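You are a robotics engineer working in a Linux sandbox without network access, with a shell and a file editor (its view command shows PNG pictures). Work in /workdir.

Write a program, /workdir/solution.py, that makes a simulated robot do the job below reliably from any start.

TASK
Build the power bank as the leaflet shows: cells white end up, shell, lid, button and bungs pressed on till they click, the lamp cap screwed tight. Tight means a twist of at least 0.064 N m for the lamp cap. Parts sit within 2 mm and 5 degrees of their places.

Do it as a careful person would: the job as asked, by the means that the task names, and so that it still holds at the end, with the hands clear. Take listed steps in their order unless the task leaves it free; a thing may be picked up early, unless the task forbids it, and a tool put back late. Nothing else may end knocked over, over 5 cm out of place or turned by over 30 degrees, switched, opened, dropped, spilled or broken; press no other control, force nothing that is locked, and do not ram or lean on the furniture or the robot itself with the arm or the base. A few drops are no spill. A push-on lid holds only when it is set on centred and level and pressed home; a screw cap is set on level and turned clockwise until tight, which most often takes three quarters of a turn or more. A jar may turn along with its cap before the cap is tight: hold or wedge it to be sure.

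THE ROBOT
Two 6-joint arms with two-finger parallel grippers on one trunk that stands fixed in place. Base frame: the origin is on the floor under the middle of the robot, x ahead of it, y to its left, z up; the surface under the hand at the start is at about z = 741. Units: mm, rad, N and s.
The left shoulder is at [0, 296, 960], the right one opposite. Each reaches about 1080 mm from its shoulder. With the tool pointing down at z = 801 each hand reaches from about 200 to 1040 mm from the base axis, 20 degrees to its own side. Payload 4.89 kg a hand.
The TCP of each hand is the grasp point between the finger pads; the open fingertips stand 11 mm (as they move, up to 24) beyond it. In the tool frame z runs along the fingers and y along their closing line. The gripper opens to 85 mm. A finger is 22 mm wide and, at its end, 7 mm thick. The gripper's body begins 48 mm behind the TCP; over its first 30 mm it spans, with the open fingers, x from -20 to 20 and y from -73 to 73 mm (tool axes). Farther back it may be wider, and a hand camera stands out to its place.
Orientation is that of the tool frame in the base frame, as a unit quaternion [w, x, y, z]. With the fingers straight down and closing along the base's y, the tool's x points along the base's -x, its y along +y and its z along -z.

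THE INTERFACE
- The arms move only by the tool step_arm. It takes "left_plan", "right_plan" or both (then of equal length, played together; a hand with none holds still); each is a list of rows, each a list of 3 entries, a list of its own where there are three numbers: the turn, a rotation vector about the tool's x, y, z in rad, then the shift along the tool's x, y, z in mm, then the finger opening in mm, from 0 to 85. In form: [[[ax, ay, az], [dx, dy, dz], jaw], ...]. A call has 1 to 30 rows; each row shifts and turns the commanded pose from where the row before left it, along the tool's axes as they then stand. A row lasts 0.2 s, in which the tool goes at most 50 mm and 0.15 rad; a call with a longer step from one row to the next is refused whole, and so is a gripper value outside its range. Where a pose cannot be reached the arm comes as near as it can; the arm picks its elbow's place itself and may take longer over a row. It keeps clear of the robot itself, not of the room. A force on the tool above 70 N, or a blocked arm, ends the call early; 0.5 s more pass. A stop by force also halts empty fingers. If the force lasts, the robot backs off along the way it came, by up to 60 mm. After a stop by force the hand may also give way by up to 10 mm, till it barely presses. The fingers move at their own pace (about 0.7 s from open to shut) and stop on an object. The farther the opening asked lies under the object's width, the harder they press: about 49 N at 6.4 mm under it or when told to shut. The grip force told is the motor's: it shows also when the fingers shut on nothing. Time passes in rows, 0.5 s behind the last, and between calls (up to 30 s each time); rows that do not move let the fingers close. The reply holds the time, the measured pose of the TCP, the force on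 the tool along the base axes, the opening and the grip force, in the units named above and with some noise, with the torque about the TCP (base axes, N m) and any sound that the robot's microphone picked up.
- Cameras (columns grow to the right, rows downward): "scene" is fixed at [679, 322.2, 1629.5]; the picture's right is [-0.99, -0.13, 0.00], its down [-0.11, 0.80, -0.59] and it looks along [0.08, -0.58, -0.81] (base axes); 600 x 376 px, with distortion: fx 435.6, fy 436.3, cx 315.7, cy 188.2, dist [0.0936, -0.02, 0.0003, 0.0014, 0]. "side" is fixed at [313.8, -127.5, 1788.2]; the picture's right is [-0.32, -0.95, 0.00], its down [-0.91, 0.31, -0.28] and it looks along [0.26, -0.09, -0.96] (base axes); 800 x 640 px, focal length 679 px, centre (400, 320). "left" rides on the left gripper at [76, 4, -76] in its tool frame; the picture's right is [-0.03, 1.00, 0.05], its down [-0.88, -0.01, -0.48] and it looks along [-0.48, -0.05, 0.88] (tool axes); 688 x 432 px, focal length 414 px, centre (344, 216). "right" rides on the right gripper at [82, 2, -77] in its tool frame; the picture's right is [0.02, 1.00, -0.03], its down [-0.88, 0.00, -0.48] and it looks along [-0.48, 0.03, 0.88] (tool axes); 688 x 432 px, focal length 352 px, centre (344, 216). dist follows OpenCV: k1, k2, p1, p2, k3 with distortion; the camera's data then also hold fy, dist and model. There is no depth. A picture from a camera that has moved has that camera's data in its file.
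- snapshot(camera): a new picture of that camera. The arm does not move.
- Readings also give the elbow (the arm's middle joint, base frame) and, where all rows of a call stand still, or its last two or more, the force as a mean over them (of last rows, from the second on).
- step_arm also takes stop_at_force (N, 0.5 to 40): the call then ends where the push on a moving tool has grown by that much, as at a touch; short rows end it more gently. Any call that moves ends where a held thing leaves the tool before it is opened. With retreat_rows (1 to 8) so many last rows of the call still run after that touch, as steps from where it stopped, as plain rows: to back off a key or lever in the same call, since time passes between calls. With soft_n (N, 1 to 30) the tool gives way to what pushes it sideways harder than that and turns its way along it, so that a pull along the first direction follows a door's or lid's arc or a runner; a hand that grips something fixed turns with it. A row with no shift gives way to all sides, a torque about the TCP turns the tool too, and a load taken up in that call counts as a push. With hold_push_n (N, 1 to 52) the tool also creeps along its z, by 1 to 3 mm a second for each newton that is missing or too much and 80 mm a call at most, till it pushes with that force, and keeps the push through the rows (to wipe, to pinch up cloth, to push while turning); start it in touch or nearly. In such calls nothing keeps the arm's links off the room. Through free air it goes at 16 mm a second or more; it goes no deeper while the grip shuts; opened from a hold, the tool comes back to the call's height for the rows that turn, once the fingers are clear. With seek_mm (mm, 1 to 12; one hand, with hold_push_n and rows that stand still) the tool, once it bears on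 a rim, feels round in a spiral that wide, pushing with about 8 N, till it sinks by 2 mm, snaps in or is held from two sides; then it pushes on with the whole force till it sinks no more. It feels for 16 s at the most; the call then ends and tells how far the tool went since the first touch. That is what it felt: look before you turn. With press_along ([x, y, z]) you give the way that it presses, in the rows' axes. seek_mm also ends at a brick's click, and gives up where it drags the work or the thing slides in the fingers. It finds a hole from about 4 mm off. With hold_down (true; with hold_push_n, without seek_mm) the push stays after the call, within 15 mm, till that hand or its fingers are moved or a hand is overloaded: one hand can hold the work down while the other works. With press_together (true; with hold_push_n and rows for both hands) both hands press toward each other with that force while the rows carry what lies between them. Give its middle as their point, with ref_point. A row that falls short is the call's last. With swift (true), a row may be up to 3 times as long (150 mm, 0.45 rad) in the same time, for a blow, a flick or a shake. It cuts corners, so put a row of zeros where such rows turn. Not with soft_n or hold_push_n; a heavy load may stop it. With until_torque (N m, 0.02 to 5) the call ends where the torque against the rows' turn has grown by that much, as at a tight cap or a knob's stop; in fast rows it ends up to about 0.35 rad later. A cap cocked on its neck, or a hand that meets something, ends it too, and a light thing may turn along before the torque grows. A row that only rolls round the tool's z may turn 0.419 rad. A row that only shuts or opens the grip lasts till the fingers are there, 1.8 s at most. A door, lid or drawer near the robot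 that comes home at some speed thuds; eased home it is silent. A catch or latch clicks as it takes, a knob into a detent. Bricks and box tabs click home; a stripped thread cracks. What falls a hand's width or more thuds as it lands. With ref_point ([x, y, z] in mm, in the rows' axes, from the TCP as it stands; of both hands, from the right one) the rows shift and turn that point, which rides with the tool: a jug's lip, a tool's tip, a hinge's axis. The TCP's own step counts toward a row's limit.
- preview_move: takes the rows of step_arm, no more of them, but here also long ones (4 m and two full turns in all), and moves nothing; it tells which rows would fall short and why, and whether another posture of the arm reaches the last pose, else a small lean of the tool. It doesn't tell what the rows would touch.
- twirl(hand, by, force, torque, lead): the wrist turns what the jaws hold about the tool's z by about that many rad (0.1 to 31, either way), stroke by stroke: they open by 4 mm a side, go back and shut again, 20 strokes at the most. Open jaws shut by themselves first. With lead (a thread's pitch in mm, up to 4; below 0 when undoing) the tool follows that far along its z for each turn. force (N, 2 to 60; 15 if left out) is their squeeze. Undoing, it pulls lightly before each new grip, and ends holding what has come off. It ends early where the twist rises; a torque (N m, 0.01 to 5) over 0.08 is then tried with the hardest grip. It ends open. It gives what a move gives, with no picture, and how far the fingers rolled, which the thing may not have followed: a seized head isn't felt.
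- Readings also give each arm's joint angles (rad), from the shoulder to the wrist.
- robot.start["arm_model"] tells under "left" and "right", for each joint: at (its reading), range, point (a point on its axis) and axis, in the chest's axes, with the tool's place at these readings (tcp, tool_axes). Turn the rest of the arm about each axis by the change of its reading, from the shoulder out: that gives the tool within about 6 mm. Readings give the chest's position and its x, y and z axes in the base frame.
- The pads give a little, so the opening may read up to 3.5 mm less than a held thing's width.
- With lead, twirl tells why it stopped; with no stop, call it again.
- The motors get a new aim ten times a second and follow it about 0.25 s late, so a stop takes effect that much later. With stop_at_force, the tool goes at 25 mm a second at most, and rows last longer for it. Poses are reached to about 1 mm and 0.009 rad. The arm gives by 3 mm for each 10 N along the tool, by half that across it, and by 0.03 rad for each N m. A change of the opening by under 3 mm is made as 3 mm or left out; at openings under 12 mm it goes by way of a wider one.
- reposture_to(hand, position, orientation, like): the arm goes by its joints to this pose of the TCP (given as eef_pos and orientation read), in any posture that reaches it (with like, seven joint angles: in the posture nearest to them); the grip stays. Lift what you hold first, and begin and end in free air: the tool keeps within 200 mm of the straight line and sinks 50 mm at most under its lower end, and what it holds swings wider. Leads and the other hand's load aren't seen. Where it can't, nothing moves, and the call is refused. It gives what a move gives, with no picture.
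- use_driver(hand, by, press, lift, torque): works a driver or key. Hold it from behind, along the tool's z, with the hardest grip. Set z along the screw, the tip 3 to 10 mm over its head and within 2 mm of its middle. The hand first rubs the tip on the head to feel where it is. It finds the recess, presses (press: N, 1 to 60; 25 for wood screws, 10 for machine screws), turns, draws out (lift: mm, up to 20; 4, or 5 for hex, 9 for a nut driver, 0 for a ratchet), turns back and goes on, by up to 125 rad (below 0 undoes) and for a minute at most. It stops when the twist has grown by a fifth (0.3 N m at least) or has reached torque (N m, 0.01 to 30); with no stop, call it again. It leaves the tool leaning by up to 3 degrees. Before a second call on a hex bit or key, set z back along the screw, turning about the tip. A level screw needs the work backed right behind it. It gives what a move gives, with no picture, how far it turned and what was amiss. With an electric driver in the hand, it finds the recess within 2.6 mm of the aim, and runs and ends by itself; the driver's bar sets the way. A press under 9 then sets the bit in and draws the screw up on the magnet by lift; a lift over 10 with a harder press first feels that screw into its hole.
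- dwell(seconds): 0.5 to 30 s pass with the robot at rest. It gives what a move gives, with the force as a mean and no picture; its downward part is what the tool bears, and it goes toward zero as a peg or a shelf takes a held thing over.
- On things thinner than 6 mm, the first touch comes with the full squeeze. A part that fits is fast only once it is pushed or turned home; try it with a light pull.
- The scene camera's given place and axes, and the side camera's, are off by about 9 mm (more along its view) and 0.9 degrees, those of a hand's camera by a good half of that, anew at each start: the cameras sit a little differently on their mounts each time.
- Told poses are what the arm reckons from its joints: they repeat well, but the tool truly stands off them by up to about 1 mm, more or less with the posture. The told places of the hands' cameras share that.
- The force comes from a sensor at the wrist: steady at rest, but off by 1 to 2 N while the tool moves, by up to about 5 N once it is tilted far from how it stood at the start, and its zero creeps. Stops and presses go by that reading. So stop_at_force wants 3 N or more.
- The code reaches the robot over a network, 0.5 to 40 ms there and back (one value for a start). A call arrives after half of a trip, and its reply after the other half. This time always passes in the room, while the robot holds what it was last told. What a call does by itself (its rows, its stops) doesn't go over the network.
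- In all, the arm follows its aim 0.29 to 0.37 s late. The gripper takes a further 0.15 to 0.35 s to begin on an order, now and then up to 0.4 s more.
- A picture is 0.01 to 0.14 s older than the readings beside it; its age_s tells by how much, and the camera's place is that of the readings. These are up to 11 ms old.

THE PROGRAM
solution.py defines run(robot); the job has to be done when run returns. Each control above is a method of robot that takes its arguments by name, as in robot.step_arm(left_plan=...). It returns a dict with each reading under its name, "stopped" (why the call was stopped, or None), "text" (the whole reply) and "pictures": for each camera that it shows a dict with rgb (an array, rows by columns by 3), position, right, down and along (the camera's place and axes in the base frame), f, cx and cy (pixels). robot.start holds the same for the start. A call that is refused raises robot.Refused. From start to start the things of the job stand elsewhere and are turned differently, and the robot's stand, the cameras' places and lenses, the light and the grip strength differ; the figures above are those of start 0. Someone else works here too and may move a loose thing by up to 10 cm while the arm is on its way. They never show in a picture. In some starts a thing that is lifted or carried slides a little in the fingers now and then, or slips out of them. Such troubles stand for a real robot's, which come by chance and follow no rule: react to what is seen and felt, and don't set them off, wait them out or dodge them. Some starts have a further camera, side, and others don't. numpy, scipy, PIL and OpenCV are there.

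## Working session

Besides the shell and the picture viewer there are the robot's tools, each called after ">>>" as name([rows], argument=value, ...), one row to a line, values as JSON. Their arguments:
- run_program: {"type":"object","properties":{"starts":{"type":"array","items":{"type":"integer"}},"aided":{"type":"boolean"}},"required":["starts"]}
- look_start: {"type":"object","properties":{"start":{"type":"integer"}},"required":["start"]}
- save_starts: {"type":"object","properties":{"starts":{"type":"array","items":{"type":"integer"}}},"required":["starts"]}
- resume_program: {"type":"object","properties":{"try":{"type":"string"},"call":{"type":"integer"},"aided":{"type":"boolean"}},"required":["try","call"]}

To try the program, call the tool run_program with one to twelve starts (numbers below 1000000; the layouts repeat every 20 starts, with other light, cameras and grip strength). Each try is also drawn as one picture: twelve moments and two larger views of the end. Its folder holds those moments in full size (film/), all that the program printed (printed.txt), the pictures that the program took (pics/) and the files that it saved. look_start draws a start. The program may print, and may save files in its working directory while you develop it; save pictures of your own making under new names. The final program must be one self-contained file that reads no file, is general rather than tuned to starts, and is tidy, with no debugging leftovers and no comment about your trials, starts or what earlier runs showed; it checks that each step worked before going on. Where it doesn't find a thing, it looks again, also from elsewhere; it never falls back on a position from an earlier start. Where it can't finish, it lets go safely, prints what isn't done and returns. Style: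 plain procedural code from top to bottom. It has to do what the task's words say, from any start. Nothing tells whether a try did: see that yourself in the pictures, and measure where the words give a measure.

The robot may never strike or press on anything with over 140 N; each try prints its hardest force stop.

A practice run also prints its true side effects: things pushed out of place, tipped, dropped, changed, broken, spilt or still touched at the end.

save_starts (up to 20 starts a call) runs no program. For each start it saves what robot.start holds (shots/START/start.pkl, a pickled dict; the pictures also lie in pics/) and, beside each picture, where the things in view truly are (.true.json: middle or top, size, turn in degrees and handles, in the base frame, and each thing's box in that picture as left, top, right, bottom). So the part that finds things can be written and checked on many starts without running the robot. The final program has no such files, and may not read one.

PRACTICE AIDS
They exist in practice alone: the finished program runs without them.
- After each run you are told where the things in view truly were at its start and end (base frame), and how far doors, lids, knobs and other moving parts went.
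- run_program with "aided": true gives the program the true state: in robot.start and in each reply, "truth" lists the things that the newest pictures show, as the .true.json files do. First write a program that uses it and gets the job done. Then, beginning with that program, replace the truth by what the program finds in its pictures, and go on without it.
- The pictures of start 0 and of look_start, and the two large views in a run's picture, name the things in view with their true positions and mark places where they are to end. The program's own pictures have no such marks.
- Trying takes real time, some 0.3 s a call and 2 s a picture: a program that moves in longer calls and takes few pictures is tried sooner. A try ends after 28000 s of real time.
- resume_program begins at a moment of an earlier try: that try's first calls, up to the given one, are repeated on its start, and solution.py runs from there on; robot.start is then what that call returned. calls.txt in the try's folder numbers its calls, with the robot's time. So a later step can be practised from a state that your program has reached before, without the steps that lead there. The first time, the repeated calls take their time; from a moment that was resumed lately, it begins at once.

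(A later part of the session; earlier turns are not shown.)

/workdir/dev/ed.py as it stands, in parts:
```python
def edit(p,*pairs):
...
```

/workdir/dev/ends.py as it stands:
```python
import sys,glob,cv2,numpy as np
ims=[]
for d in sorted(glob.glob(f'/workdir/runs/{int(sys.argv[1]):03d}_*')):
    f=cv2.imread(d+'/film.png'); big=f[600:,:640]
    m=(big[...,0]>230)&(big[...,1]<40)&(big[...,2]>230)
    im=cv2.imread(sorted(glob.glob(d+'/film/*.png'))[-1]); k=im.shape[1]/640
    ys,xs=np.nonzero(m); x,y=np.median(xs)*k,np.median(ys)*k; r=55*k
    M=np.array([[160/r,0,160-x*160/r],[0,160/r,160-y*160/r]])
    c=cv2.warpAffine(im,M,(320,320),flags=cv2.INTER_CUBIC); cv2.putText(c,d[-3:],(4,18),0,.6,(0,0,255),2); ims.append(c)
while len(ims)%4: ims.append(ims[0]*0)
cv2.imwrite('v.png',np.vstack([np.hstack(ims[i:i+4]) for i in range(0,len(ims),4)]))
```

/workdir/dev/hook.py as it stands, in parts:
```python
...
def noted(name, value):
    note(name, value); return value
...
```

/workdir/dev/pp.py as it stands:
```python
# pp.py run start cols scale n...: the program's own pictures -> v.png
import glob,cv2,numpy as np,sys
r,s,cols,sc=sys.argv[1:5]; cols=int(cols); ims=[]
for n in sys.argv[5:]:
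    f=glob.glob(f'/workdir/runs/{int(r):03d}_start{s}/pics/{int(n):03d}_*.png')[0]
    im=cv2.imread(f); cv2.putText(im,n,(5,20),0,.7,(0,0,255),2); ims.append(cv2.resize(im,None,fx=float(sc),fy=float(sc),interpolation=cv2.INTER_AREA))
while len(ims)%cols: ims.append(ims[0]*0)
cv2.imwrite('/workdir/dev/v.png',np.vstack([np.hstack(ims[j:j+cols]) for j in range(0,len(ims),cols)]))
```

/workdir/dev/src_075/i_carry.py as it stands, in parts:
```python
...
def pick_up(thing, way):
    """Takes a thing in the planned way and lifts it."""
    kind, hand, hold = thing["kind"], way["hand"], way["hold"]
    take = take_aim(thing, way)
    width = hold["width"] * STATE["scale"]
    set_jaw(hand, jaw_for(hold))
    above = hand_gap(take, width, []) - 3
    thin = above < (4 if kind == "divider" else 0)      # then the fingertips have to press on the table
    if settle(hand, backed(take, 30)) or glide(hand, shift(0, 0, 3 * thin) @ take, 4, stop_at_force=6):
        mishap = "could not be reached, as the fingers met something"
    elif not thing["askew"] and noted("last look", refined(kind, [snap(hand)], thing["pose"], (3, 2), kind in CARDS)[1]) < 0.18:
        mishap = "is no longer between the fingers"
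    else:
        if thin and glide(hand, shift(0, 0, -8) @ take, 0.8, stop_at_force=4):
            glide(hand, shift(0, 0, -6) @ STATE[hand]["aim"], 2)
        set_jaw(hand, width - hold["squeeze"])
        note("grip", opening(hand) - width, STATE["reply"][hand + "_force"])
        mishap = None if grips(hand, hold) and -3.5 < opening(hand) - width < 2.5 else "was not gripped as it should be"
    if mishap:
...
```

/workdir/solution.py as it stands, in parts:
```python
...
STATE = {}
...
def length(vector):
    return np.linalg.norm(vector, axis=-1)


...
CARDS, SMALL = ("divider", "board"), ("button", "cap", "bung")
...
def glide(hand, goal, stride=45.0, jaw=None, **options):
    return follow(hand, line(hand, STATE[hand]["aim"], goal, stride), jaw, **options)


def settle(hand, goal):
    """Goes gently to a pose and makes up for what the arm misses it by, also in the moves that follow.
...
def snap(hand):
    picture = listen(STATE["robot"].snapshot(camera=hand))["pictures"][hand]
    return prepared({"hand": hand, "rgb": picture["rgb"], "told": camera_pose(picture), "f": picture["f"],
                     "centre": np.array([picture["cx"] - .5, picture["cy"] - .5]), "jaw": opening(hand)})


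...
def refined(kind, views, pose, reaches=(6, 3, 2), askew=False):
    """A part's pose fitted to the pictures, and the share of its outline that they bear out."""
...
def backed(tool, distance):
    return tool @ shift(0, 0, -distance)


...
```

View /workdir/dev/v.png

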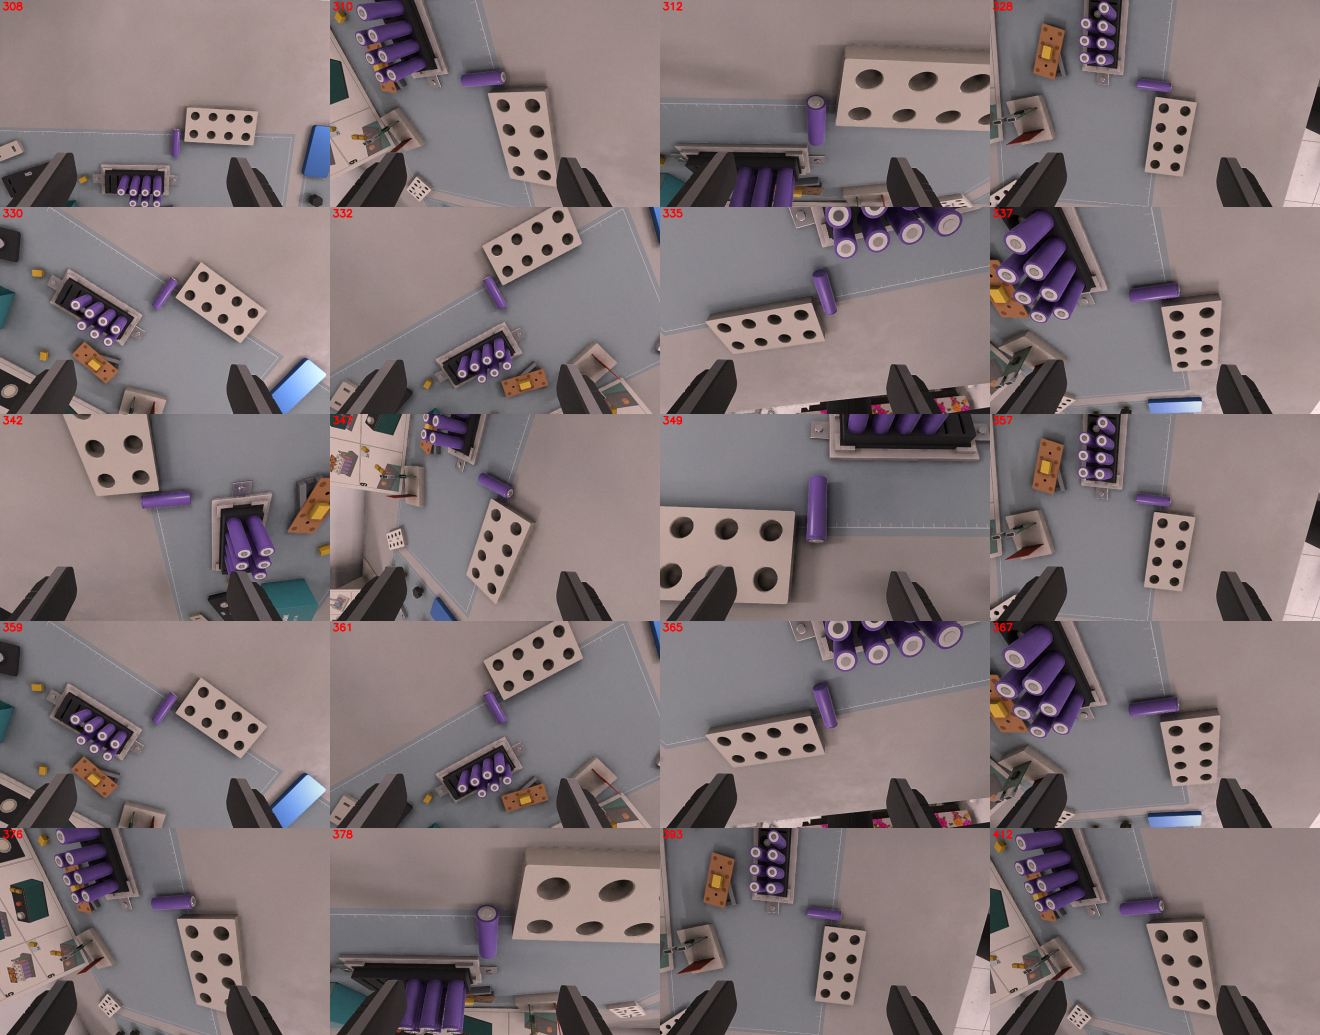

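```bash
cd /workdir/dev; for s in 263 264 270; do echo $s; ls ../runs/076_start$s/pics | grep png | sort -n | sed 's/_right.png//;s/_left.png/L/' | tail -42 | tr '\n' ' '; echo; grep -n twirl ../runs/076_start$s/calls.txt; done
```

```text
263
524 549 551 553 555 566 570 587 589 600 604 621 623 634 639 642 644 647 649 651 653 655 657 668 672 682 684 692 694 696 698 710 714 731 733 735 740 744 755 757 765 769 
623:623 1112.2 s twirl
633:633 1146.9 s twirl
264
500 502 504 506 508 520 524 536 539 541 553 558 565 567 578 582 598 600 606 611 613 615 617 619 621 623 626 628 635 640 654 656 670 672 674 676 683 687 704 706 716 720 
595:595 1122.7 s twirl
611:611 1159.4 s twirl
270
511 523 527 559 561 563 565 572 577 593 595 603 607 620 622 624 629 635 637 639 641 643 645 647 649 651 663 668 682 684 693 697 709 711 713 715 723 727 742 745 756 760 
650:650 1142.8 s twirl
```

```bash
cd /workdir/dev; python3 pp.py 76 263 5 0.39 621 623 634 639 642; cp v.png a.png; python3 pp.py 76 264 5 0.39 598 600 606 611 613; cp v.png b.png; python3 pp.py 76 270 5 0.39 622 624 629 635 637; python3 -c "
import cv2,numpy as np
cv2.imwrite('v.png',np.vstack([cv2.imread(f) for f in ('a.png','b.png','v.png')]))"; rm a.png b.png
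```

```text
(no output)
```

View /workdir/dev/v.png

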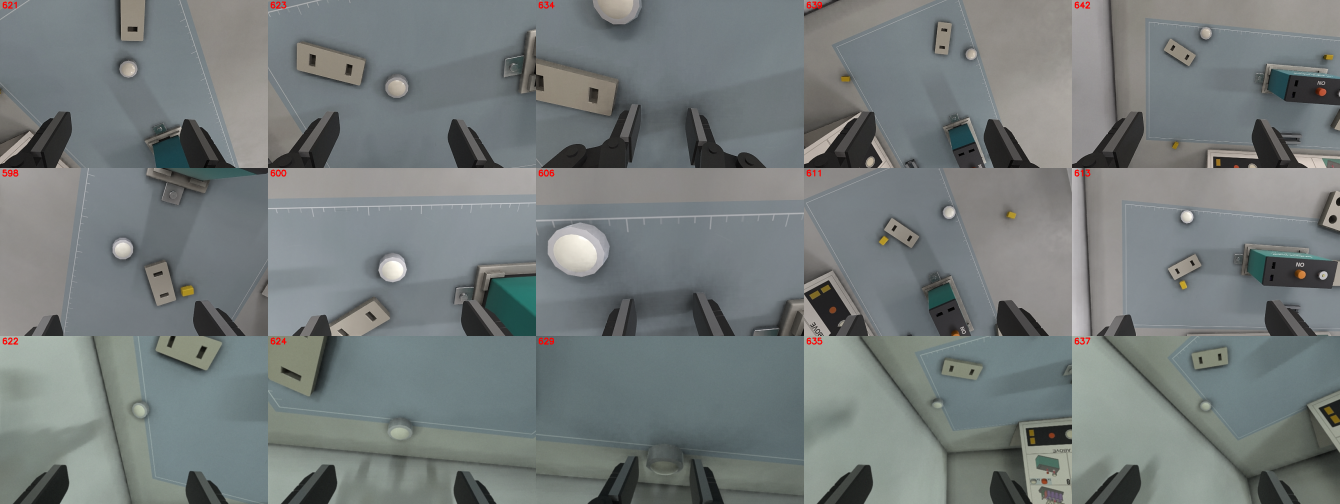

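```bash
cd /workdir/dev; python3 - <<'E'
from ed import edit
edit('i_carry.py','''    if settle(hand, backed(take, 30)) or glide(''','''    again = any(length((snag - take)[:3, 3]) < 20 for snag in STATE["snags"])       # the hand's shadow may hide it here
    if settle(hand, backed(take, 30)) or glide(''',
'''elif not thing["askew"] and noted("last look", refined(kind, [snap(hand)], thing["pose"], (3, 2), kind in CARDS)[1]) < 0.18:''',
'''elif not (thing["askew"] or again) and noted("last look", refined(kind, [snap(hand)], thing["pose"], (3, 2), kind in CARDS)[1]) < 0.18:''')
E
python3 final.py; diff sol_075.py ../solution.py; cp ../solution.py sol_077.py
```

```text
unused top: {'run'}
2112 lines
1658a1659
>     again = any(length((snag - take)[:3, 3]) < 20 for snag in STATE["snags"])       # the hand's shadow may hide it here
1661c1662
<     elif not thing["askew"] and refined(kind, [snap(hand)], thing["pose"], (3, 2), kind in CARDS)[1] < 0.18:
---
>     elif not (thing["askew"] or again) and refined(kind, [snap(hand)], thing["pose"], (3, 2), kind in CARDS)[1] < 0.18:
```

>>> run_program(starts=[272,273,274,275,276,277,278,279,280,281,282,283])

```text
start 272: the program ran to its end; ended at 1179 s after 635 calls; force stops 0; side effects: none; picture: runs/077_start272/film.png
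truly, at the start (base frame, mm): purple cell middle [535.0, 304.0, 768.0], turned -86.0 degrees; purple cell middle [667.0, 212.0, 772.0], turned -154.0 degrees; purple cell middle [615.0, 195.0, 772.0], turned 65.0 degrees; purple cell middle [651.0, 178.0, 772.0], turned -90.0 degrees; purple cell middle [599.0, 160.0, 772.0], turned -54.0 degrees; purple cell middle [635.0, 143.0, 772.0], turned -135.0 degrees; purple cell middle [633.0, -82.0, 768.0], turned -30.0 degrees; purple cell middle [788.0, 77.0, 768.0], turned 114.0 degrees; fibre divider middle [765.0, 165.0, 770.0], turned -66.0 degrees; charging board middle [782.0, 127.0, 775.0], turned -66.0 degrees; cell spacer middle [831.0, -25.0, 755.0], turned -77.0 degrees; contact plate middle [612.0, 13.0, 742.0], turned -12.0 degrees; case shell middle [863.0, -176.0, 763.0], turned 90.0 degrees; case lid middle [482.0, -150.0, 745.0], turned 66.0 degrees; lamp cap middle [759.0, -109.0, 744.0], turned -175.0 degrees; button cap middle [752.0, -226.0, 742.0], turned 70.0 degrees
truly, at the end (base frame, mm): purple cell middle [687.0, 37.0, 779.0], turned -105.0 degrees; purple cell middle [700.0, -33.0, 779.0], turned -83.0 degrees; purple cell middle [696.0, -10.0, 779.0], turned 121.0 degrees; purple cell middle [691.0, 13.0, 779.0], turned -19.0 degrees; purple cell middle [720.0, -5.0, 779.0], turned -118.0 degrees; purple cell middle [715.0, 18.0, 779.0], turned 161.0 degrees; purple cell middle [711.0, 42.0, 779.0], turned -34.0 degrees; purple cell middle [725.0, -29.0, 779.0], turned 65.0 degrees; fibre divider middle [716.0, -48.0, 778.0], turned -79.0 degrees; charging board middle [719.0, -66.0, 783.0], turned 101.0 degrees; cell spacer middle [706.0, 4.0, 810.0], turned -79.0 degrees; contact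 plate middle [706.0, 4.0, 817.0], turned 101.0 degrees; case shell middle [709.0, -12.0, 786.0], turned -79.0 degrees; case lid middle [709.0, -12.0, 827.0], turned -79.0 degrees; lamp cap middle [701.0, 27.0, 838.0], turned -138.0 degrees; button cap middle [710.0, -16.0, 835.0], turned 97.0 degrees
the power bank is built

start 273: the program ran to its end; ended at 1378 s after 765 calls; force stops 0; side effects: none; picture: runs/077_start273/film.png
truly, at the start (base frame, mm): purple cell middle [563.0, 159.0, 784.0], turned -113.0 degrees; purple cell middle [694.0, 278.0, 788.0], turned 154.0 degrees; purple cell middle [666.0, 222.0, 788.0], turned -88.0 degrees; purple cell middle [709.0, 237.0, 788.0], turned 28.0 degrees; purple cell middle [681.0, 181.0, 788.0], turned 132.0 degrees; purple cell middle [724.0, 197.0, 788.0], turned -99.0 degrees; purple cell middle [696.0, 141.0, 788.0], turned -103.0 degrees; purple cell middle [858.0, 111.0, 784.0], turned 76.0 degrees; fibre divider middle [800.0, 222.0, 787.0], turned -71.0 degrees; charging board middle [816.0, 178.0, 793.0], turned -71.0 degrees; cell spacer middle [872.0, 368.0, 758.0], turned -177.0 degrees; contact plate middle [909.0, -5.0, 765.0], turned -53.0 degrees; case shell middle [1078.0, -283.0, 779.0], turned -144.0 degrees; case lid middle [901.0, -337.0, 758.0], turned -101.0 degrees; lamp cap middle [930.0, -155.0, 757.0], turned 45.0 degrees; button cap middle [740.0, -88.0, 754.0], turned -153.0 degrees
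truly, at the end (base frame, mm): purple cell middle [753.0, 51.0, 797.0], turned -130.0 degrees; purple cell middle [792.0, 5.0, 797.0], turned 77.0 degrees; purple cell middle [781.0, 57.0, 797.0], turned -135.0 degrees; purple cell middle [798.0, -22.0, 797.0], turned -34.0 degrees; purple cell middle [759.0, 25.0, 797.0], turned 175.0 degrees; purple cell middle [770.0, -28.0, 797.0], turned -41.0 degrees; purple cell middle [786.0, 31.0, 797.0], turned -165.0 degrees; purple cell middle [764.0, -2.0, 797.0], turned 149.0 degrees; fibre divider middle [788.0, -43.0, 795.0], turned -77.0 degrees; charging board middle [792.0, -61.0, 801.0], turned -77.0 degrees; cell spacer middle [776.0, 14.0, 832.0], turned -77.0 degrees; contact plate middle [775.0, 14.0, 840.0], turned 103.0 degrees; case shell middle [780.0, -4.0, 805.0], turned -77.0 degrees; case lid middle [780.0, -4.0, 851.0], turned -77.0 degrees; lamp cap middle [769.0, 40.0, 863.0], turned 166.0 degrees; button cap middle [781.0, -9.0, 860.0], turned -151.0 degrees
the power bank is built

start 274: the program ran to its end; ended at 1221 s after 644 calls; force stops 0; side effects: none; picture: runs/077_start274/film.png
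truly, at the start (base frame, mm): purple cell middle [506.0, -43.0, 781.0], turned -19.0 degrees; purple cell middle [696.0, 41.0, 785.0], turned 97.0 degrees; purple cell middle [649.0, 8.0, 785.0], turned -153.0 degrees; purple cell middle [690.0, 2.0, 785.0], turned 63.0 degrees; purple cell middle [643.0, -31.0, 785.0], turned 108.0 degrees; purple cell middle [684.0, -37.0, 785.0], turned 41.0 degrees; purple cell middle [638.0, -70.0, 785.0], turned -119.0 degrees; purple cell middle [576.0, -282.0, 781.0], turned 89.0 degrees; fibre divider middle [815.0, -174.0, 784.0], turned -121.0 degrees; charging board middle [793.0, -211.0, 789.0], turned -121.0 degrees; cell spacer middle [832.0, -1.0, 757.0], turned -94.0 degrees; contact plate middle [788.0, -328.0, 764.0], turned -81.0 degrees; case shell middle [779.0, -570.0, 776.0], turned -12.0 degrees; case lid middle [642.0, -537.0, 758.0], turned -96.0 degrees; lamp cap middle [526.0, -420.0, 757.0], turned -85.0 degrees; button cap middle [561.0, -446.0, 754.0], turned 93.0 degrees
truly, at the end (base frame, mm): purple cell middle [689.0, -225.0, 793.0], turned -61.0 degrees; purple cell middle [684.0, -249.0, 793.0], turned 11.0 degrees; purple cell middle [660.0, -244.0, 793.0], turned -106.0 degrees; purple cell middle [649.0, -293.0, 793.0], turned 112.0 degrees; purple cell middle [655.0, -269.0, 793.0], turned 156.0 degrees; purple cell middle [674.0, -298.0, 793.0], turned -30.0 degrees; purple cell middle [679.0, -274.0, 793.0], turned 169.0 degrees; purple cell middle [664.0, -220.0, 793.0], turned 92.0 degrees; fibre divider middle [659.0, -313.0, 792.0], turned -102.0 degrees; charging board middle [655.0, -328.0, 797.0], turned -102.0 degrees; cell spacer middle [670.0, -259.0, 825.0], turned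 -102.0 degrees; contact plate middle [669.0, -259.0, 832.0], turned 78.0 degrees; case shell middle [666.0, -276.0, 800.0], turned 78.0 degrees; case lid middle [666.0, -276.0, 842.0], turned -101.0 degrees; lamp cap middle [674.0, -236.0, 853.0], turned -152.0 degrees; button cap middle [665.0, -281.0, 851.0], turned 113.0 degrees
the shell slipped out of the fingers
the power bank is built

start 275: the program ran to its end; ended at 1205 s after 650 calls; force stops 0; side effects: none; picture: runs/077_start275/film.png
truly, at the start (base frame, mm): purple cell middle [541.0, 180.0, 777.0], turned 104.0 degrees; purple cell middle [656.0, 197.0, 777.0], turned -166.0 degrees; purple cell middle [614.0, 102.0, 781.0], turned 154.0 degrees; purple cell middle [657.0, 101.0, 781.0], turned -54.0 degrees; purple cell middle [613.0, 61.0, 781.0], turned 93.0 degrees; purple cell middle [656.0, 60.0, 781.0], turned 63.0 degrees; purple cell middle [619.0, -90.0, 777.0], turned -7.0 degrees; purple cell middle [869.0, -66.0, 777.0], turned 164.0 degrees; fibre divider middle [838.0, 178.0, 780.0], turned -75.0 degrees; charging board middle [849.0, 135.0, 785.0], turned -75.0 degrees; cell spacer middle [752.0, 275.0, 752.0], turned 37.0 degrees; contact plate middle [904.0, -16.0, 759.0], turned -57.0 degrees; case shell middle [967.0, -274.0, 785.0], turned -35.0 degrees; case lid middle [797.0, -184.0, 753.0], turned 57.0 degrees; lamp cap middle [824.0, -287.0, 752.0], turned 67.0 degrees; button cap middle [939.0, -119.0, 749.0], turned -163.0 degrees
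truly, at the end (base frame, mm): purple cell middle [741.0, 7.0, 789.0], turned 161.0 degrees; purple cell middle [778.0, -37.0, 789.0], turned 132.0 degrees; purple cell middle [772.0, -12.0, 789.0], turned 91.0 degrees; purple cell middle [767.0, 13.0, 789.0], turned -116.0 degrees; purple cell middle [751.0, -43.0, 789.0], turned 166.0 degrees; purple cell middle [746.0, -18.0, 789.0], turned 135.0 degrees; purple cell middle [762.0, 38.0, 789.0], turned -10.0 degrees; purple cell middle [736.0, 32.0, 789.0], turned 177.0 degrees; fibre divider middle [768.0, -57.0, 788.0], turned -78.0 degrees; charging board middle [771.0, -74.0, 794.0], turned -78.0 degrees; cell spacer middle [757.0, -3.0, 823.0], turned 102.0 degrees; contact plate middle [756.0, -3.0, 830.0], turned 102.0 degrees; case shell middle [760.0, -20.0, 797.0], turned -78.0 degrees; case lid middle [760.0, -20.0, 841.0], turned -78.0 degrees; lamp cap middle [751.0, 22.0, 852.0], turned -14.0 degrees; button cap middle [761.0, -25.0, 850.0], turned -148.0 degrees
the power bank is built

start 276: the program ran to its end; ended at 1292 s after 709 calls; force stops 0; side effects: none; picture: runs/077_start276/film.png
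truly, at the start (base frame, mm): purple cell middle [585.0, 81.0, 768.0], turned 88.0 degrees; purple cell middle [669.0, 216.0, 772.0], turned -74.0 degrees; purple cell middle [634.0, 170.0, 772.0], turned -2.0 degrees; purple cell middle [675.0, 177.0, 772.0], turned 59.0 degrees; purple cell middle [640.0, 131.0, 772.0], turned 46.0 degrees; purple cell middle [682.0, 138.0, 772.0], turned -15.0 degrees; purple cell middle [647.0, 92.0, 772.0], turned 138.0 degrees; purple cell middle [913.0, -144.0, 768.0], turned -81.0 degrees; fibre divider middle [857.0, 87.0, 771.0], turned -74.0 degrees; charging board middle [868.0, 46.0, 776.0], turned -74.0 degrees; cell spacer middle [848.0, -54.0, 755.0], turned 106.0 degrees; contact plate middle [836.0, 179.0, 741.0], turned -101.0 degrees; case shell middle [989.0, -366.0, 763.0], turned 158.0 degrees; case lid middle [828.0, -261.0, 745.0], turned -78.0 degrees; lamp cap middle [650.0, -180.0, 744.0], turned 119.0 degrees; button cap middle [923.0, -278.0, 741.0], turned 89.0 degrees
truly, at the end (base frame, mm): purple cell middle [745.0, -12.0, 780.0], turned 82.0 degrees; purple cell middle [774.0, -33.0, 780.0], turned -156.0 degrees; purple cell middle [778.0, -57.0, 780.0], turned -83.0 degrees; purple cell middle [753.0, -61.0, 780.0], turned 128.0 degrees; purple cell middle [757.0, -86.0, 780.0], turned 85.0 degrees; purple cell middle [749.0, -37.0, 780.0], turned 39.0 degrees; purple cell middle [782.0, -82.0, 780.0], turned 72.0 degrees; purple cell middle [770.0, -9.0, 780.0], turned -88.0 degrees; fibre divider middle [772.0, -103.0, 779.0], turned -81.0 degrees; charging board middle [775.0, -121.0, 784.0], turned -81.0 degrees; cell spacer middle [764.0, -47.0, 812.0], turned 99.0 degrees; contact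 plate middle [763.0, -48.0, 819.0], turned 99.0 degrees; case shell middle [766.0, -64.0, 788.0], turned 99.0 degrees; case lid middle [766.0, -64.0, 830.0], turned -81.0 degrees; lamp cap middle [760.0, -23.0, 841.0], turned 85.0 degrees; button cap middle [767.0, -69.0, 838.0], turned 111.0 degrees
the power bank is built

start 277: the program ran to its end; ended at 1171 s after 659 calls; force stops 0; side effects: none; picture: runs/077_start277/film.png
truly, at the start (base frame, mm): purple cell middle [513.0, 94.0, 769.0], turned -7.0 degrees; purple cell middle [736.0, -2.0, 769.0], turned 97.0 degrees; purple cell middle [569.0, 60.0, 769.0], turned 109.0 degrees; purple cell middle [665.0, -16.0, 773.0], turned -121.0 degrees; purple cell middle [615.0, -36.0, 773.0], turned 65.0 degrees; purple cell middle [651.0, -51.0, 773.0], turned 82.0 degrees; purple cell middle [457.0, -216.0, 769.0], turned -94.0 degrees; purple cell middle [489.0, -258.0, 769.0], turned 70.0 degrees; fibre divider middle [775.0, -146.0, 771.0], turned -82.0 degrees; charging board middle [780.0, -186.0, 776.0], turned -82.0 degrees; cell spacer middle [744.0, -298.0, 757.0], turned 89.0 degrees; contact plate middle [842.0, -24.0, 743.0], turned -12.0 degrees; case shell middle [830.0, -594.0, 764.0], turned -55.0 degrees; case lid middle [694.0, -494.0, 747.0], turned -83.0 degrees; lamp cap middle [498.0, -344.0, 746.0], turned -63.0 degrees; button cap middle [558.0, -347.0, 743.0], turned -117.0 degrees
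truly, at the end (base frame, mm): purple cell middle [647.0, -277.0, 780.0], turned -92.0 degrees; purple cell middle [623.0, -274.0, 780.0], turned 162.0 degrees; purple cell middle [634.0, -205.0, 780.0], turned 85.0 degrees; purple cell middle [655.0, -232.0, 780.0], turned 155.0 degrees; purple cell middle [651.0, -255.0, 780.0], turned -19.0 degrees; purple cell middle [627.0, -251.0, 780.0], turned 147.0 degrees; purple cell middle [630.0, -228.0, 780.0], turned -28.0 degrees; purple cell middle [659.0, -209.0, 780.0], turned 61.0 degrees; fibre divider middle [633.0, -291.0, 779.0], turned -100.0 degrees; charging board middle [629.0, -311.0, 784.0], turned -100.0 degrees; cell spacer middle [641.0, -242.0, 810.0], turned 81.0 degrees; contact plate middle [641.0, -242.0, 817.0], turned 81.0 degrees; case shell middle [638.0, -257.0, 787.0], turned 80.0 degrees; case lid middle [638.0, -257.0, 827.0], turned -100.0 degrees; lamp cap middle [644.0, -219.0, 837.0], turned -93.0 degrees; button cap middle [637.0, -262.0, 835.0], turned -103.0 degrees
the cell lies otherwise than it seemed
the power bank is built

start 278: the program ran to its end; ended at 1201 s after 680 calls; force stops 0; side effects: none; picture: runs/077_start278/film.png
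truly, at the start (base frame, mm): purple cell middle [530.0, -33.0, 781.0], turned 159.0 degrees; purple cell middle [770.0, 16.0, 785.0], turned 106.0 degrees; purple cell middle [723.0, -20.0, 785.0], turned 151.0 degrees; purple cell middle [765.0, -25.0, 785.0], turned -73.0 degrees; purple cell middle [718.0, -60.0, 785.0], turned 73.0 degrees; purple cell middle [761.0, -65.0, 785.0], turned -126.0 degrees; purple cell middle [714.0, -101.0, 785.0], turned -93.0 degrees; purple cell middle [653.0, -107.0, 781.0], turned -78.0 degrees; fibre divider middle [840.0, -96.0, 784.0], turned -99.0 degrees; charging board middle [833.0, -140.0, 789.0], turned -99.0 degrees; cell spacer middle [824.0, -295.0, 767.0], turned 85.0 degrees; contact plate middle [854.0, -20.0, 753.0], turned -34.0 degrees; case shell middle [790.0, -625.0, 776.0], turned 70.0 degrees; case lid middle [796.0, -454.0, 757.0], turned -103.0 degrees; lamp cap middle [901.0, -527.0, 756.0], turned -81.0 degrees; button cap middle [468.0, -359.0, 753.0], turned -71.0 degrees
truly, at the end (base frame, mm): purple cell middle [752.0, -216.0, 793.0], turned 118.0 degrees; purple cell middle [742.0, -266.0, 793.0], turned 22.0 degrees; purple cell middle [722.0, -237.0, 793.0], turned -159.0 degrees; purple cell middle [712.0, -287.0, 793.0], turned -24.0 degrees; purple cell middle [747.0, -241.0, 793.0], turned 3.0 degrees; purple cell middle [738.0, -291.0, 793.0], turned 164.0 degrees; purple cell middle [717.0, -262.0, 793.0], turned -27.0 degrees; purple cell middle [726.0, -212.0, 793.0], turned -89.0 degrees; fibre divider middle [721.0, -308.0, 792.0], turned -101.0 degrees; charging board middle [718.0, -323.0, 798.0], turned -101.0 degrees; cell spacer middle [732.0, -252.0, 827.0], turned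 79.0 degrees; contact plate middle [731.0, -251.0, 834.0], turned 79.0 degrees; case shell middle [729.0, -269.0, 801.0], turned -101.0 degrees; case lid middle [729.0, -269.0, 845.0], turned -101.0 degrees; lamp cap middle [737.0, -227.0, 856.0], turned -165.0 degrees; button cap middle [728.0, -274.0, 853.0], turned -57.0 degrees
the power bank is built

start 279: the program ran to its end; ended at 1227 s after 689 calls; force stops 0; side effects: none; picture: runs/077_start279/film.png
truly, at the start (base frame, mm): purple cell middle [725.0, 8.0, 774.0], turned -38.0 degrees; purple cell middle [613.0, -54.0, 779.0], turned -51.0 degrees; purple cell middle [579.0, -103.0, 779.0], turned 52.0 degrees; purple cell middle [622.0, -95.0, 779.0], turned -143.0 degrees; purple cell middle [587.0, -144.0, 779.0], turned 141.0 degrees; purple cell middle [630.0, -136.0, 779.0], turned -133.0 degrees; purple cell middle [533.0, -336.0, 774.0], turned 170.0 degrees; purple cell middle [651.0, -495.0, 774.0], turned 72.0 degrees; fibre divider middle [776.0, -142.0, 777.0], turned -62.0 degrees; charging board middle [798.0, -182.0, 783.0], turned -62.0 degrees; cell spacer middle [933.0, -113.0, 749.0], turned -47.0 degrees; contact plate middle [815.0, -399.0, 755.0], turned 76.0 degrees; case shell middle [815.0, -704.0, 769.0], turned 46.0 degrees; case lid middle [460.0, -411.0, 749.0], turned -138.0 degrees; lamp cap middle [626.0, -288.0, 748.0], turned 83.0 degrees; button cap middle [687.0, -533.0, 746.0], turned -58.0 degrees
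truly, at the end (base frame, mm): purple cell middle [682.0, -297.0, 787.0], turned 9.0 degrees; purple cell middle [709.0, -303.0, 787.0], turned -139.0 degrees; purple cell middle [670.0, -348.0, 787.0], turned 83.0 degrees; purple cell middle [676.0, -322.0, 787.0], turned -112.0 degrees; purple cell middle [696.0, -354.0, 787.0], turned 68.0 degrees; purple cell middle [702.0, -329.0, 787.0], turned 154.0 degrees; purple cell middle [714.0, -278.0, 787.0], turned 157.0 degrees; purple cell middle [688.0, -271.0, 787.0], turned 88.0 degrees; fibre divider middle [679.0, -368.0, 785.0], turned 77.0 degrees; charging board middle [675.0, -385.0, 791.0], turned 77.0 degrees; cell spacer middle [692.0, -313.0, 821.0], turned 77.0 degrees; contact plate middle [691.0, -314.0, 828.0], turned 77.0 degrees; case shell middle [688.0, -330.0, 795.0], turned -103.0 degrees; case lid middle [688.0, -330.0, 839.0], turned -103.0 degrees; lamp cap middle [698.0, -288.0, 851.0], turned -140.0 degrees; button cap middle [687.0, -335.0, 848.0], turned -35.0 degrees
the power bank is built

start 280: the program ran to its end; ended at 1367 s after 765 calls; force stops 0; side effects: none; picture: runs/077_start280/film.png
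truly, at the start (base frame, mm): purple cell middle [566.0, 39.0, 771.0], turned -180.0 degrees; purple cell middle [801.0, 46.0, 771.0], turned -39.0 degrees; purple cell middle [592.0, -69.0, 775.0], turned 75.0 degrees; purple cell middle [772.0, -109.0, 771.0], turned 72.0 degrees; purple cell middle [585.0, -105.0, 775.0], turned 30.0 degrees; purple cell middle [623.0, -113.0, 775.0], turned -60.0 degrees; purple cell middle [677.0, -108.0, 771.0], turned 151.0 degrees; purple cell middle [713.0, -169.0, 771.0], turned 116.0 degrees; fibre divider middle [855.0, -117.0, 774.0], turned -82.0 degrees; charging board middle [860.0, -157.0, 779.0], turned -82.0 degrees; cell spacer middle [939.0, 24.0, 749.0], turned -150.0 degrees; contact plate middle [805.0, -255.0, 757.0], turned -111.0 degrees; case shell middle [773.0, -500.0, 767.0], turned -93.0 degrees; case lid middle [671.0, -510.0, 749.0], turned -80.0 degrees; lamp cap middle [674.0, -616.0, 748.0], turned -78.0 degrees; button cap middle [666.0, -659.0, 746.0], turned -118.0 degrees
truly, at the end (base frame, mm): purple cell middle [728.0, -242.0, 783.0], turned 141.0 degrees; purple cell middle [720.0, -287.0, 783.0], turned -122.0 degrees; purple cell middle [717.0, -309.0, 783.0], turned 5.0 degrees; purple cell middle [701.0, -260.0, 783.0], turned 137.0 degrees; purple cell middle [693.0, -306.0, 783.0], turned 81.0 degrees; purple cell middle [724.0, -264.0, 783.0], turned -129.0 degrees; purple cell middle [704.0, -237.0, 783.0], turned 142.0 degrees; purple cell middle [697.0, -284.0, 783.0], turned -178.0 degrees; fibre divider middle [702.0, -323.0, 781.0], turned -99.0 degrees; charging board middle [700.0, -339.0, 786.0], turned -99.0 degrees; cell spacer middle [711.0, -273.0, 813.0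], turned 81.0 degrees; contact plate middle [711.0, -274.0, 819.0], turned -100.0 degrees; case shell middle [708.0, -290.0, 790.0], turned -99.0 degrees; case lid middle [708.0, -290.0, 829.0], turned -99.0 degrees; lamp cap middle [714.0, -251.0, 839.0], turned 1.0 degrees; button cap middle [707.0, -294.0, 837.0], turned -6.0 degrees
solution.py:641: RuntimeWarning: Mean of empty slice.
  white = arm.setdefault("white", view["rgb"][pads > 0].mean(0))
  ret = um.true_divide(
the button slipped out of the fingers
the power bank is built

start 281: the program ran to its end; ended at 1347 s after 753 calls; force stops 0; side effects: none; picture: runs/077_start281/film.png
truly, at the start (base frame, mm): purple cell middle [625.0, 54.0, 781.0], turned -103.0 degrees; purple cell middle [854.0, -33.0, 781.0], turned -28.0 degrees; purple cell middle [734.0, -16.0, 785.0], turned -18.0 degrees; purple cell middle [778.0, -26.0, 785.0], turned -121.0 degrees; purple cell middle [724.0, -59.0, 785.0], turned 6.0 degrees; purple cell middle [768.0, -69.0, 785.0], turned -63.0 degrees; purple cell middle [638.0, -153.0, 781.0], turned -92.0 degrees; purple cell middle [710.0, -167.0, 781.0], turned 79.0 degrees; fibre divider middle [892.0, -131.0, 784.0], turned -106.0 degrees; charging board middle [879.0, -176.0, 790.0], turned -106.0 degrees; cell spacer middle [942.0, -21.0, 754.0], turned 114.0 degrees; contact plate middle [842.0, -282.0, 762.0], turned -98.0 degrees; case shell middle [834.0, -431.0, 775.0], turned -88.0 degrees; case lid middle [747.0, -608.0, 755.0], turned 67.0 degrees; lamp cap middle [648.0, -389.0, 754.0], turned 43.0 degrees; button cap middle [503.0, -506.0, 751.0], turned -89.0 degrees
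truly, at the end (base frame, mm): purple cell middle [749.0, -225.0, 794.0], turned -130.0 degrees; purple cell middle [777.0, -230.0, 794.0], turned -51.0 degrees; purple cell middle [735.0, -305.0, 794.0], turned 32.0 degrees; purple cell middle [772.0, -256.0, 794.0], turned 166.0 degrees; purple cell middle [763.0, -310.0, 794.0], turned -65.0 degrees; purple cell middle [739.0, -278.0, 794.0], turned 1.0 degrees; purple cell middle [744.0, -251.0, 794.0], turned -26.0 degrees; purple cell middle [768.0, -283.0, 794.0], turned 9.0 degrees; fibre divider middle [745.0, -328.0, 792.0], turned -100.0 degrees; charging board middle [742.0, -344.0, 798.0], turned -100.0 degrees; cell spacer middle [756.0, -267.0, 829.0], turned 80.0 degrees; contact plate middle [755.0, -268.0, 837.0], turned -100.0 degrees; case shell middle [753.0, -286.0, 802.0], turned -100.0 degrees; case lid middle [753.0, -286.0, 848.0], turned -100.0 degrees; lamp cap middle [760.0, -242.0, 860.0], turned -157.0 degrees; button cap middle [752.0, -292.0, 857.0], turned -58.0 degrees
the power bank is built

start 282: the program ran to its end; ended at 1393 s after 774 calls; force stops 0; side effects: none; picture: runs/077_start282/film.png
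truly, at the start (base frame, mm): purple cell middle [574.0, 101.0, 772.0], turned 142.0 degrees; purple cell middle [677.0, 184.0, 776.0], turned 118.0 degrees; purple cell middle [648.0, 135.0, 776.0], turned -17.0 degrees; purple cell middle [687.0, 146.0, 776.0], turned -154.0 degrees; purple cell middle [658.0, 98.0, 776.0], turned -134.0 degrees; purple cell middle [697.0, 108.0, 776.0], turned 89.0 degrees; purple cell middle [619.0, -91.0, 772.0], turned 101.0 degrees; purple cell middle [675.0, -190.0, 772.0], turned -136.0 degrees; fibre divider middle [787.0, 94.0, 774.0], turned -88.0 degrees; charging board middle [788.0, 51.0, 779.0], turned -88.0 degrees; cell spacer middle [576.0, -326.0, 748.0], turned -63.0 degrees; contact plate middle [868.0, -96.0, 754.0], turned -93.0 degrees; case shell middle [949.0, -378.0, 767.0], turned -8.0 degrees; case lid middle [530.0, -3.0, 748.0], turned -12.0 degrees; lamp cap middle [579.0, -108.0, 747.0], turned -122.0 degrees; button cap middle [680.0, -470.0, 745.0], turned 65.0 degrees
truly, at the end (base frame, mm): purple cell middle [744.0, -45.0, 783.0], turned 121.0 degrees; purple cell middle [748.0, -69.0, 783.0], turned 37.0 degrees; purple cell middle [727.0, -97.0, 783.0], turned 21.0 degrees; purple cell middle [731.0, -121.0, 783.0], turned -114.0 degrees; purple cell middle [752.0, -93.0, 783.0], turned 159.0 degrees; purple cell middle [756.0, -118.0, 783.0], turned 23.0 degrees; purple cell middle [718.0, -49.0, 783.0], turned 113.0 degrees; purple cell middle [723.0, -73.0, 783.0], turned -52.0 degrees; fibre divider middle [746.0, -135.0, 782.0], turned -80.0 degrees; charging board middle [749.0, -152.0, 787.0], turned -80.0 degrees; cell spacer middle [737.0, -83.0, 815.0], turned 99.0 degrees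; contact plate middle [736.0, -83.0, 822.0], turned -81.0 degrees; case shell middle [740.0, -100.0, 791.0], turned 100.0 degrees; case lid middle [740.0, -100.0, 832.0], turned -80.0 degrees; lamp cap middle [733.0, -60.0, 843.0], turned 64.0 degrees; button cap middle [741.0, -105.0, 841.0], turned 120.0 degrees
the plate seems to have left its pins
the power bank is built

start 283: the program ran to its end; ended at 1439 s after 806 calls; force stops 0; side effects: none; picture: runs/077_start283/film.png
truly, at the start (base frame, mm): purple cell middle [615.0, 6.0, 768.0], turned -133.0 degrees; purple cell middle [713.0, 159.0, 772.0], turned -131.0 degrees; purple cell middle [688.0, 109.0, 772.0], turned -10.0 degrees; purple cell middle [726.0, 123.0, 772.0], turned 142.0 degrees; purple cell middle [702.0, 73.0, 772.0], turned 138.0 degrees; purple cell middle [739.0, 87.0, 772.0], turned -111.0 degrees; purple cell middle [715.0, 38.0, 772.0], turned 68.0 degrees; purple cell middle [858.0, -101.0, 768.0], turned -61.0 degrees; fibre divider middle [858.0, 32.0, 770.0], turned -101.0 degrees; charging board middle [850.0, -9.0, 776.0], turned -101.0 degrees; cell spacer middle [912.0, -157.0, 755.0], turned 103.0 degrees; contact plate middle [875.0, 169.0, 742.0], turned 16.0 degrees; case shell middle [843.0, -465.0, 763.0], turned 84.0 degrees; case lid middle [609.0, -198.0, 745.0], turned -70.0 degrees; lamp cap middle [760.0, -399.0, 744.0], turned 153.0 degrees; button cap middle [864.0, -201.0, 742.0], turned -84.0 degrees
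truly, at the end (base frame, mm): purple cell middle [771.0, -120.0, 779.0], turned -162.0 degrees; purple cell middle [746.0, -145.0, 779.0], turned -100.0 degrees; purple cell middle [771.0, -145.0, 779.0], turned -98.0 degrees; purple cell middle [772.0, -169.0, 779.0], turned 69.0 degrees; purple cell middle [773.0, -192.0, 779.0], turned 65.0 degrees; purple cell middle [747.0, -169.0, 779.0], turned -79.0 degrees; purple cell middle [748.0, -193.0, 779.0], turned 100.0 degrees; purple cell middle [746.0, -121.0, 779.0], turned -60.0 degrees; fibre divider middle [761.0, -208.0, 778.0], turned -88.0 degrees; charging board middle [762.0, -229.0, 783.0], turned -88.0 degrees; cell spacer middle [759.0, -156.0, 811.0], turned -88.0 degrees; contact plate middle [758.0, -156.0, 817.0], turned -88.0 degrees; case shell middle [760.0, -173.0, 787.0], turned 92.0 degrees; case lid middle [760.0, -173.0, 827.0], turned -88.0 degrees; lamp cap middle [759.0, -133.0, 838.0], turned 146.0 degrees; button cap middle [760.0, -178.0, 836.0], turned 107.0 degrees
the button is no longer between the fingers
the button is no longer between the fingers
the power bank is built
```

```bash
cd /workdir/dev; sed -n 618,660p ../solution.py; python3 ends.py 77; for s in 282 283; do echo $s; ls ../runs/077_start$s/pics | grep png | sort -n | sed 's/_right.png//;s/_left.png/L/' | tail -100 | tr '\n' ' '; echo; done
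```

```text
def snap(hand):
    picture = listen(STATE["robot"].snapshot(camera=hand))["pictures"][hand]
    return prepared({"hand": hand, "rgb": picture["rgb"], "told": camera_pose(picture), "f": picture["f"],
                     "centre": np.array([picture["cx"] - .5, picture["cy"] - .5]), "jaw": opening(hand)})


def prepared(view):
    """Masks the hand's own fingers and takes out the colour cast, which their grey shows."""
    arm, tool = STATE[view["hand"]], tool_at(view)
    tip, half = tip_depth(view["jaw"]), view["jaw"] / 2
    pads, free = None, np.zeros(view["rgb"].shape[:2], np.uint8)
    free[2:-2, 2:-2] = 1
    for side in (-1, 1):
        pads = paint(view, apply(tool, box(16, 3, tip - 34, tip - 12, 0, side * (half + 3.5))), pads)
        pad = box(23.5, 9, tip - 40, tip, 0, side * (half + 3.9))
        link = np.vstack([box(20, 12, tip - 9, tip - 6, 0, side * (half + 8)),
                          box(26, 24, tip - 50, tip - 38, 0, side * (half + 11))])
        knuckle = np.vstack([box(34, 22, tip - 52, tip - 42, 0, side * (half + 11)),
                             box(40, 60, -66, -50, 0, side * 45)])
        for body in (pad, link, knuckle):
            paint(view, apply(tool, body), free, 0)
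    white = arm.setdefault("white", view["rgb"][pads > 0].mean(0))
    return {**view, "rgb": view["rgb"] * np.float32(white.mean() / white), "free": free}


def eye(view):
    return view["told"] @ STATE[view["hand"]]["error"]


def tool_at(view):
    return view["told"] @ invert(STATE[view["hand"]]["mount"])


def project(view, points, camera=None):
    local = apply(invert(eye(view) if camera is None else camera), points)
    return local[..., :2] / np.maximum(local[..., 2:], 1) * view["f"] + view["centre"]


def on_level(view, pixels, z):
    flat = (np.asarray(pixels, float) - view["centre"]) / view["f"]
    camera = eye(view)
282
279 292 294 297 299 306 310 319 321 323 325 336 340 354 356 358 360 372 376 389 391 393 395 400 405 412 414 416 418 425 429 442 444 446 449 451 462 466 475 477 487 491 506 508 519 523 549 552 554 556 558 561 563 565 567 569 571 573 584 591 593 595 598 601 603 605 607 609 620 624 638 640 642 644 654 658 669 671 673 684 688 697 699 711 715 725 727 733 737 749 751 765 767 770 772 783 787 801 812 816 
283
305 307 310 312 316 320 334 336 338 340 345 349 359 362 364 366 374 378 392 394 396 398 407 411 424 427 429 431 433 438 443 452 455L 457L 462L 466L 477 479 490 495 533 535 537 539 551 555 572 574 583 588 590 592 594 596 598 600 602 604 611 616 618 620 623 625 627 629 631 634 636 645 659 661 667 671 687 689 700 704 719 721 729 731 733 735 737 749 754 768 770 779 783 801 803 805 816 820 834 837 848 853 
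```

View /workdir/dev/v.png

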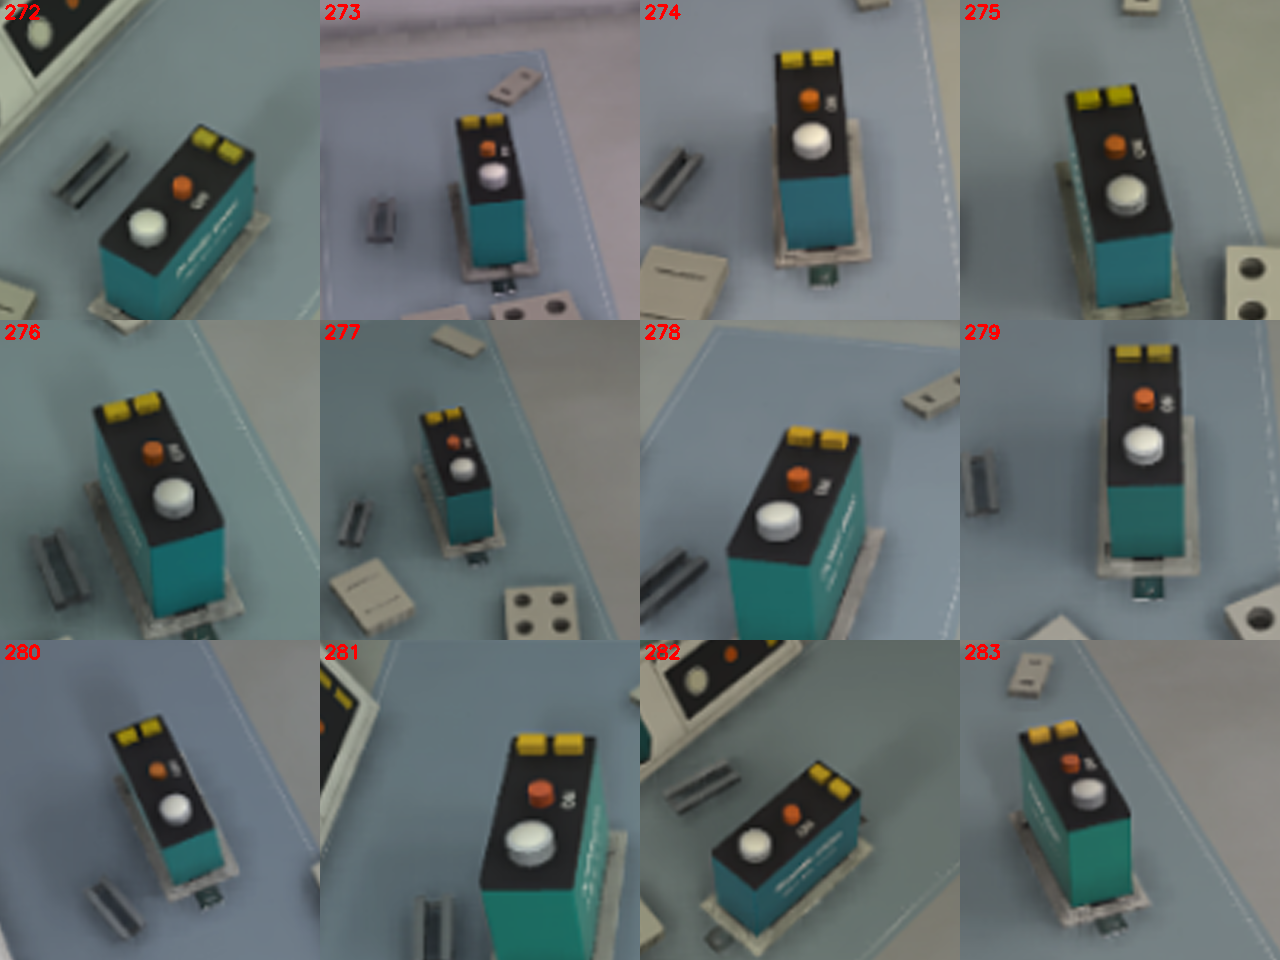

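```bash
cd /workdir/dev; python3 pp.py 77 282 4 0.48 549 552 565 584; cp v.png a.png; python3 pp.py 77 283 4 0.48 574 583 604 611; cp v.png b.png; ls ../runs/077_start280/pics | grep png | sort -n | sed 's/_right.png//;s/_left.png/L/' | head -40 | tr '\n' ' '; ls ../runs/077_start280/pics | grep left.png | tr '\n' ' '; python3 pp.py 77 280 4 0.48 $(ls ../runs/077_start280/pics | grep right.png | sort -n | sed -n '2p;18p' | cut -d_ -f1) $(ls ../runs/077_start280/pics | grep left.png | sort -n | sed -n '2p;$p' | cut -d_ -f1); python3 -c "
import cv2,numpy as np
cv2.imwrite('v.png',np.vstack([cv2.imread(f) for f in ('a.png','b.png','v.png')]))"; rm a.png b.png
```

```text
000L 000 000_scene.png 000_side.png 005 008 010 013 015 018 020 023 025 028 030 033 035 040L 042L 045L 047L 050L 052L 058 060 073 078 086 089 091 094 106 111 121 124 126 128 141 145 160 000_left.png 040_left.png 042_left.png 045_left.png 047_left.png 050_left.png 052_left.png 
```

View /workdir/dev/v.png

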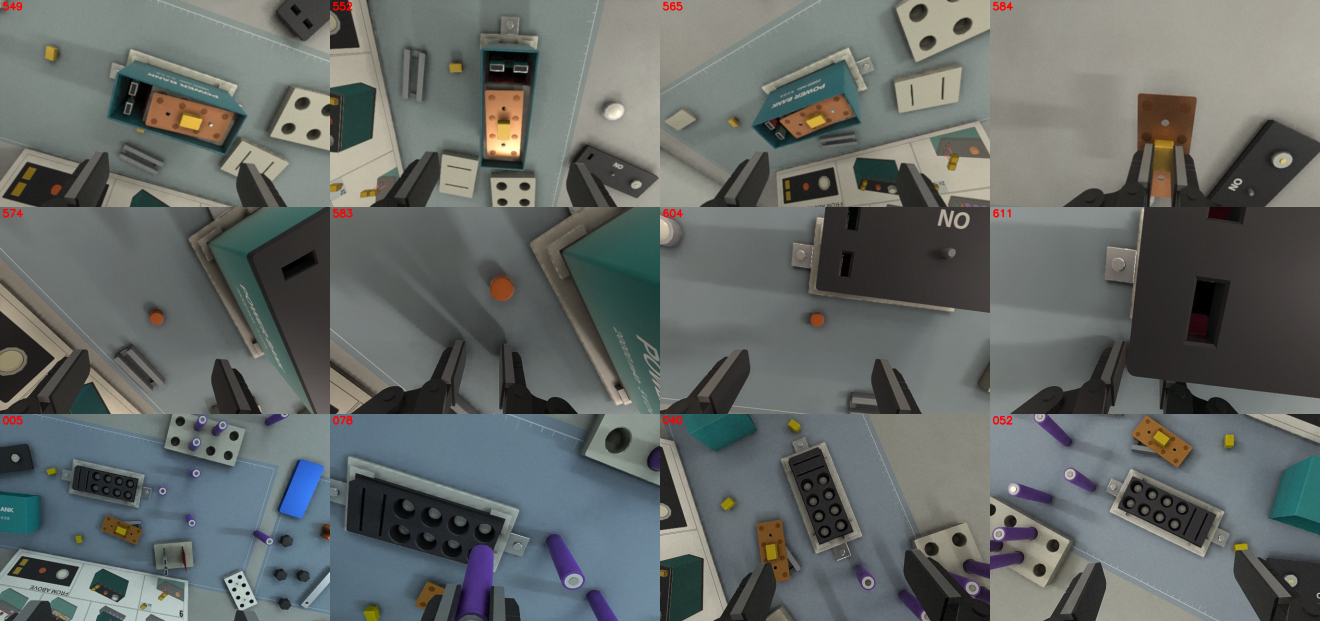

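>>> save_starts(starts=[280])

```text
shots/280: start.pkl, pics/000_scene.true.json, pics/000_right.true.json, pics/000_left.true.json, pics/000_side.true.json
```

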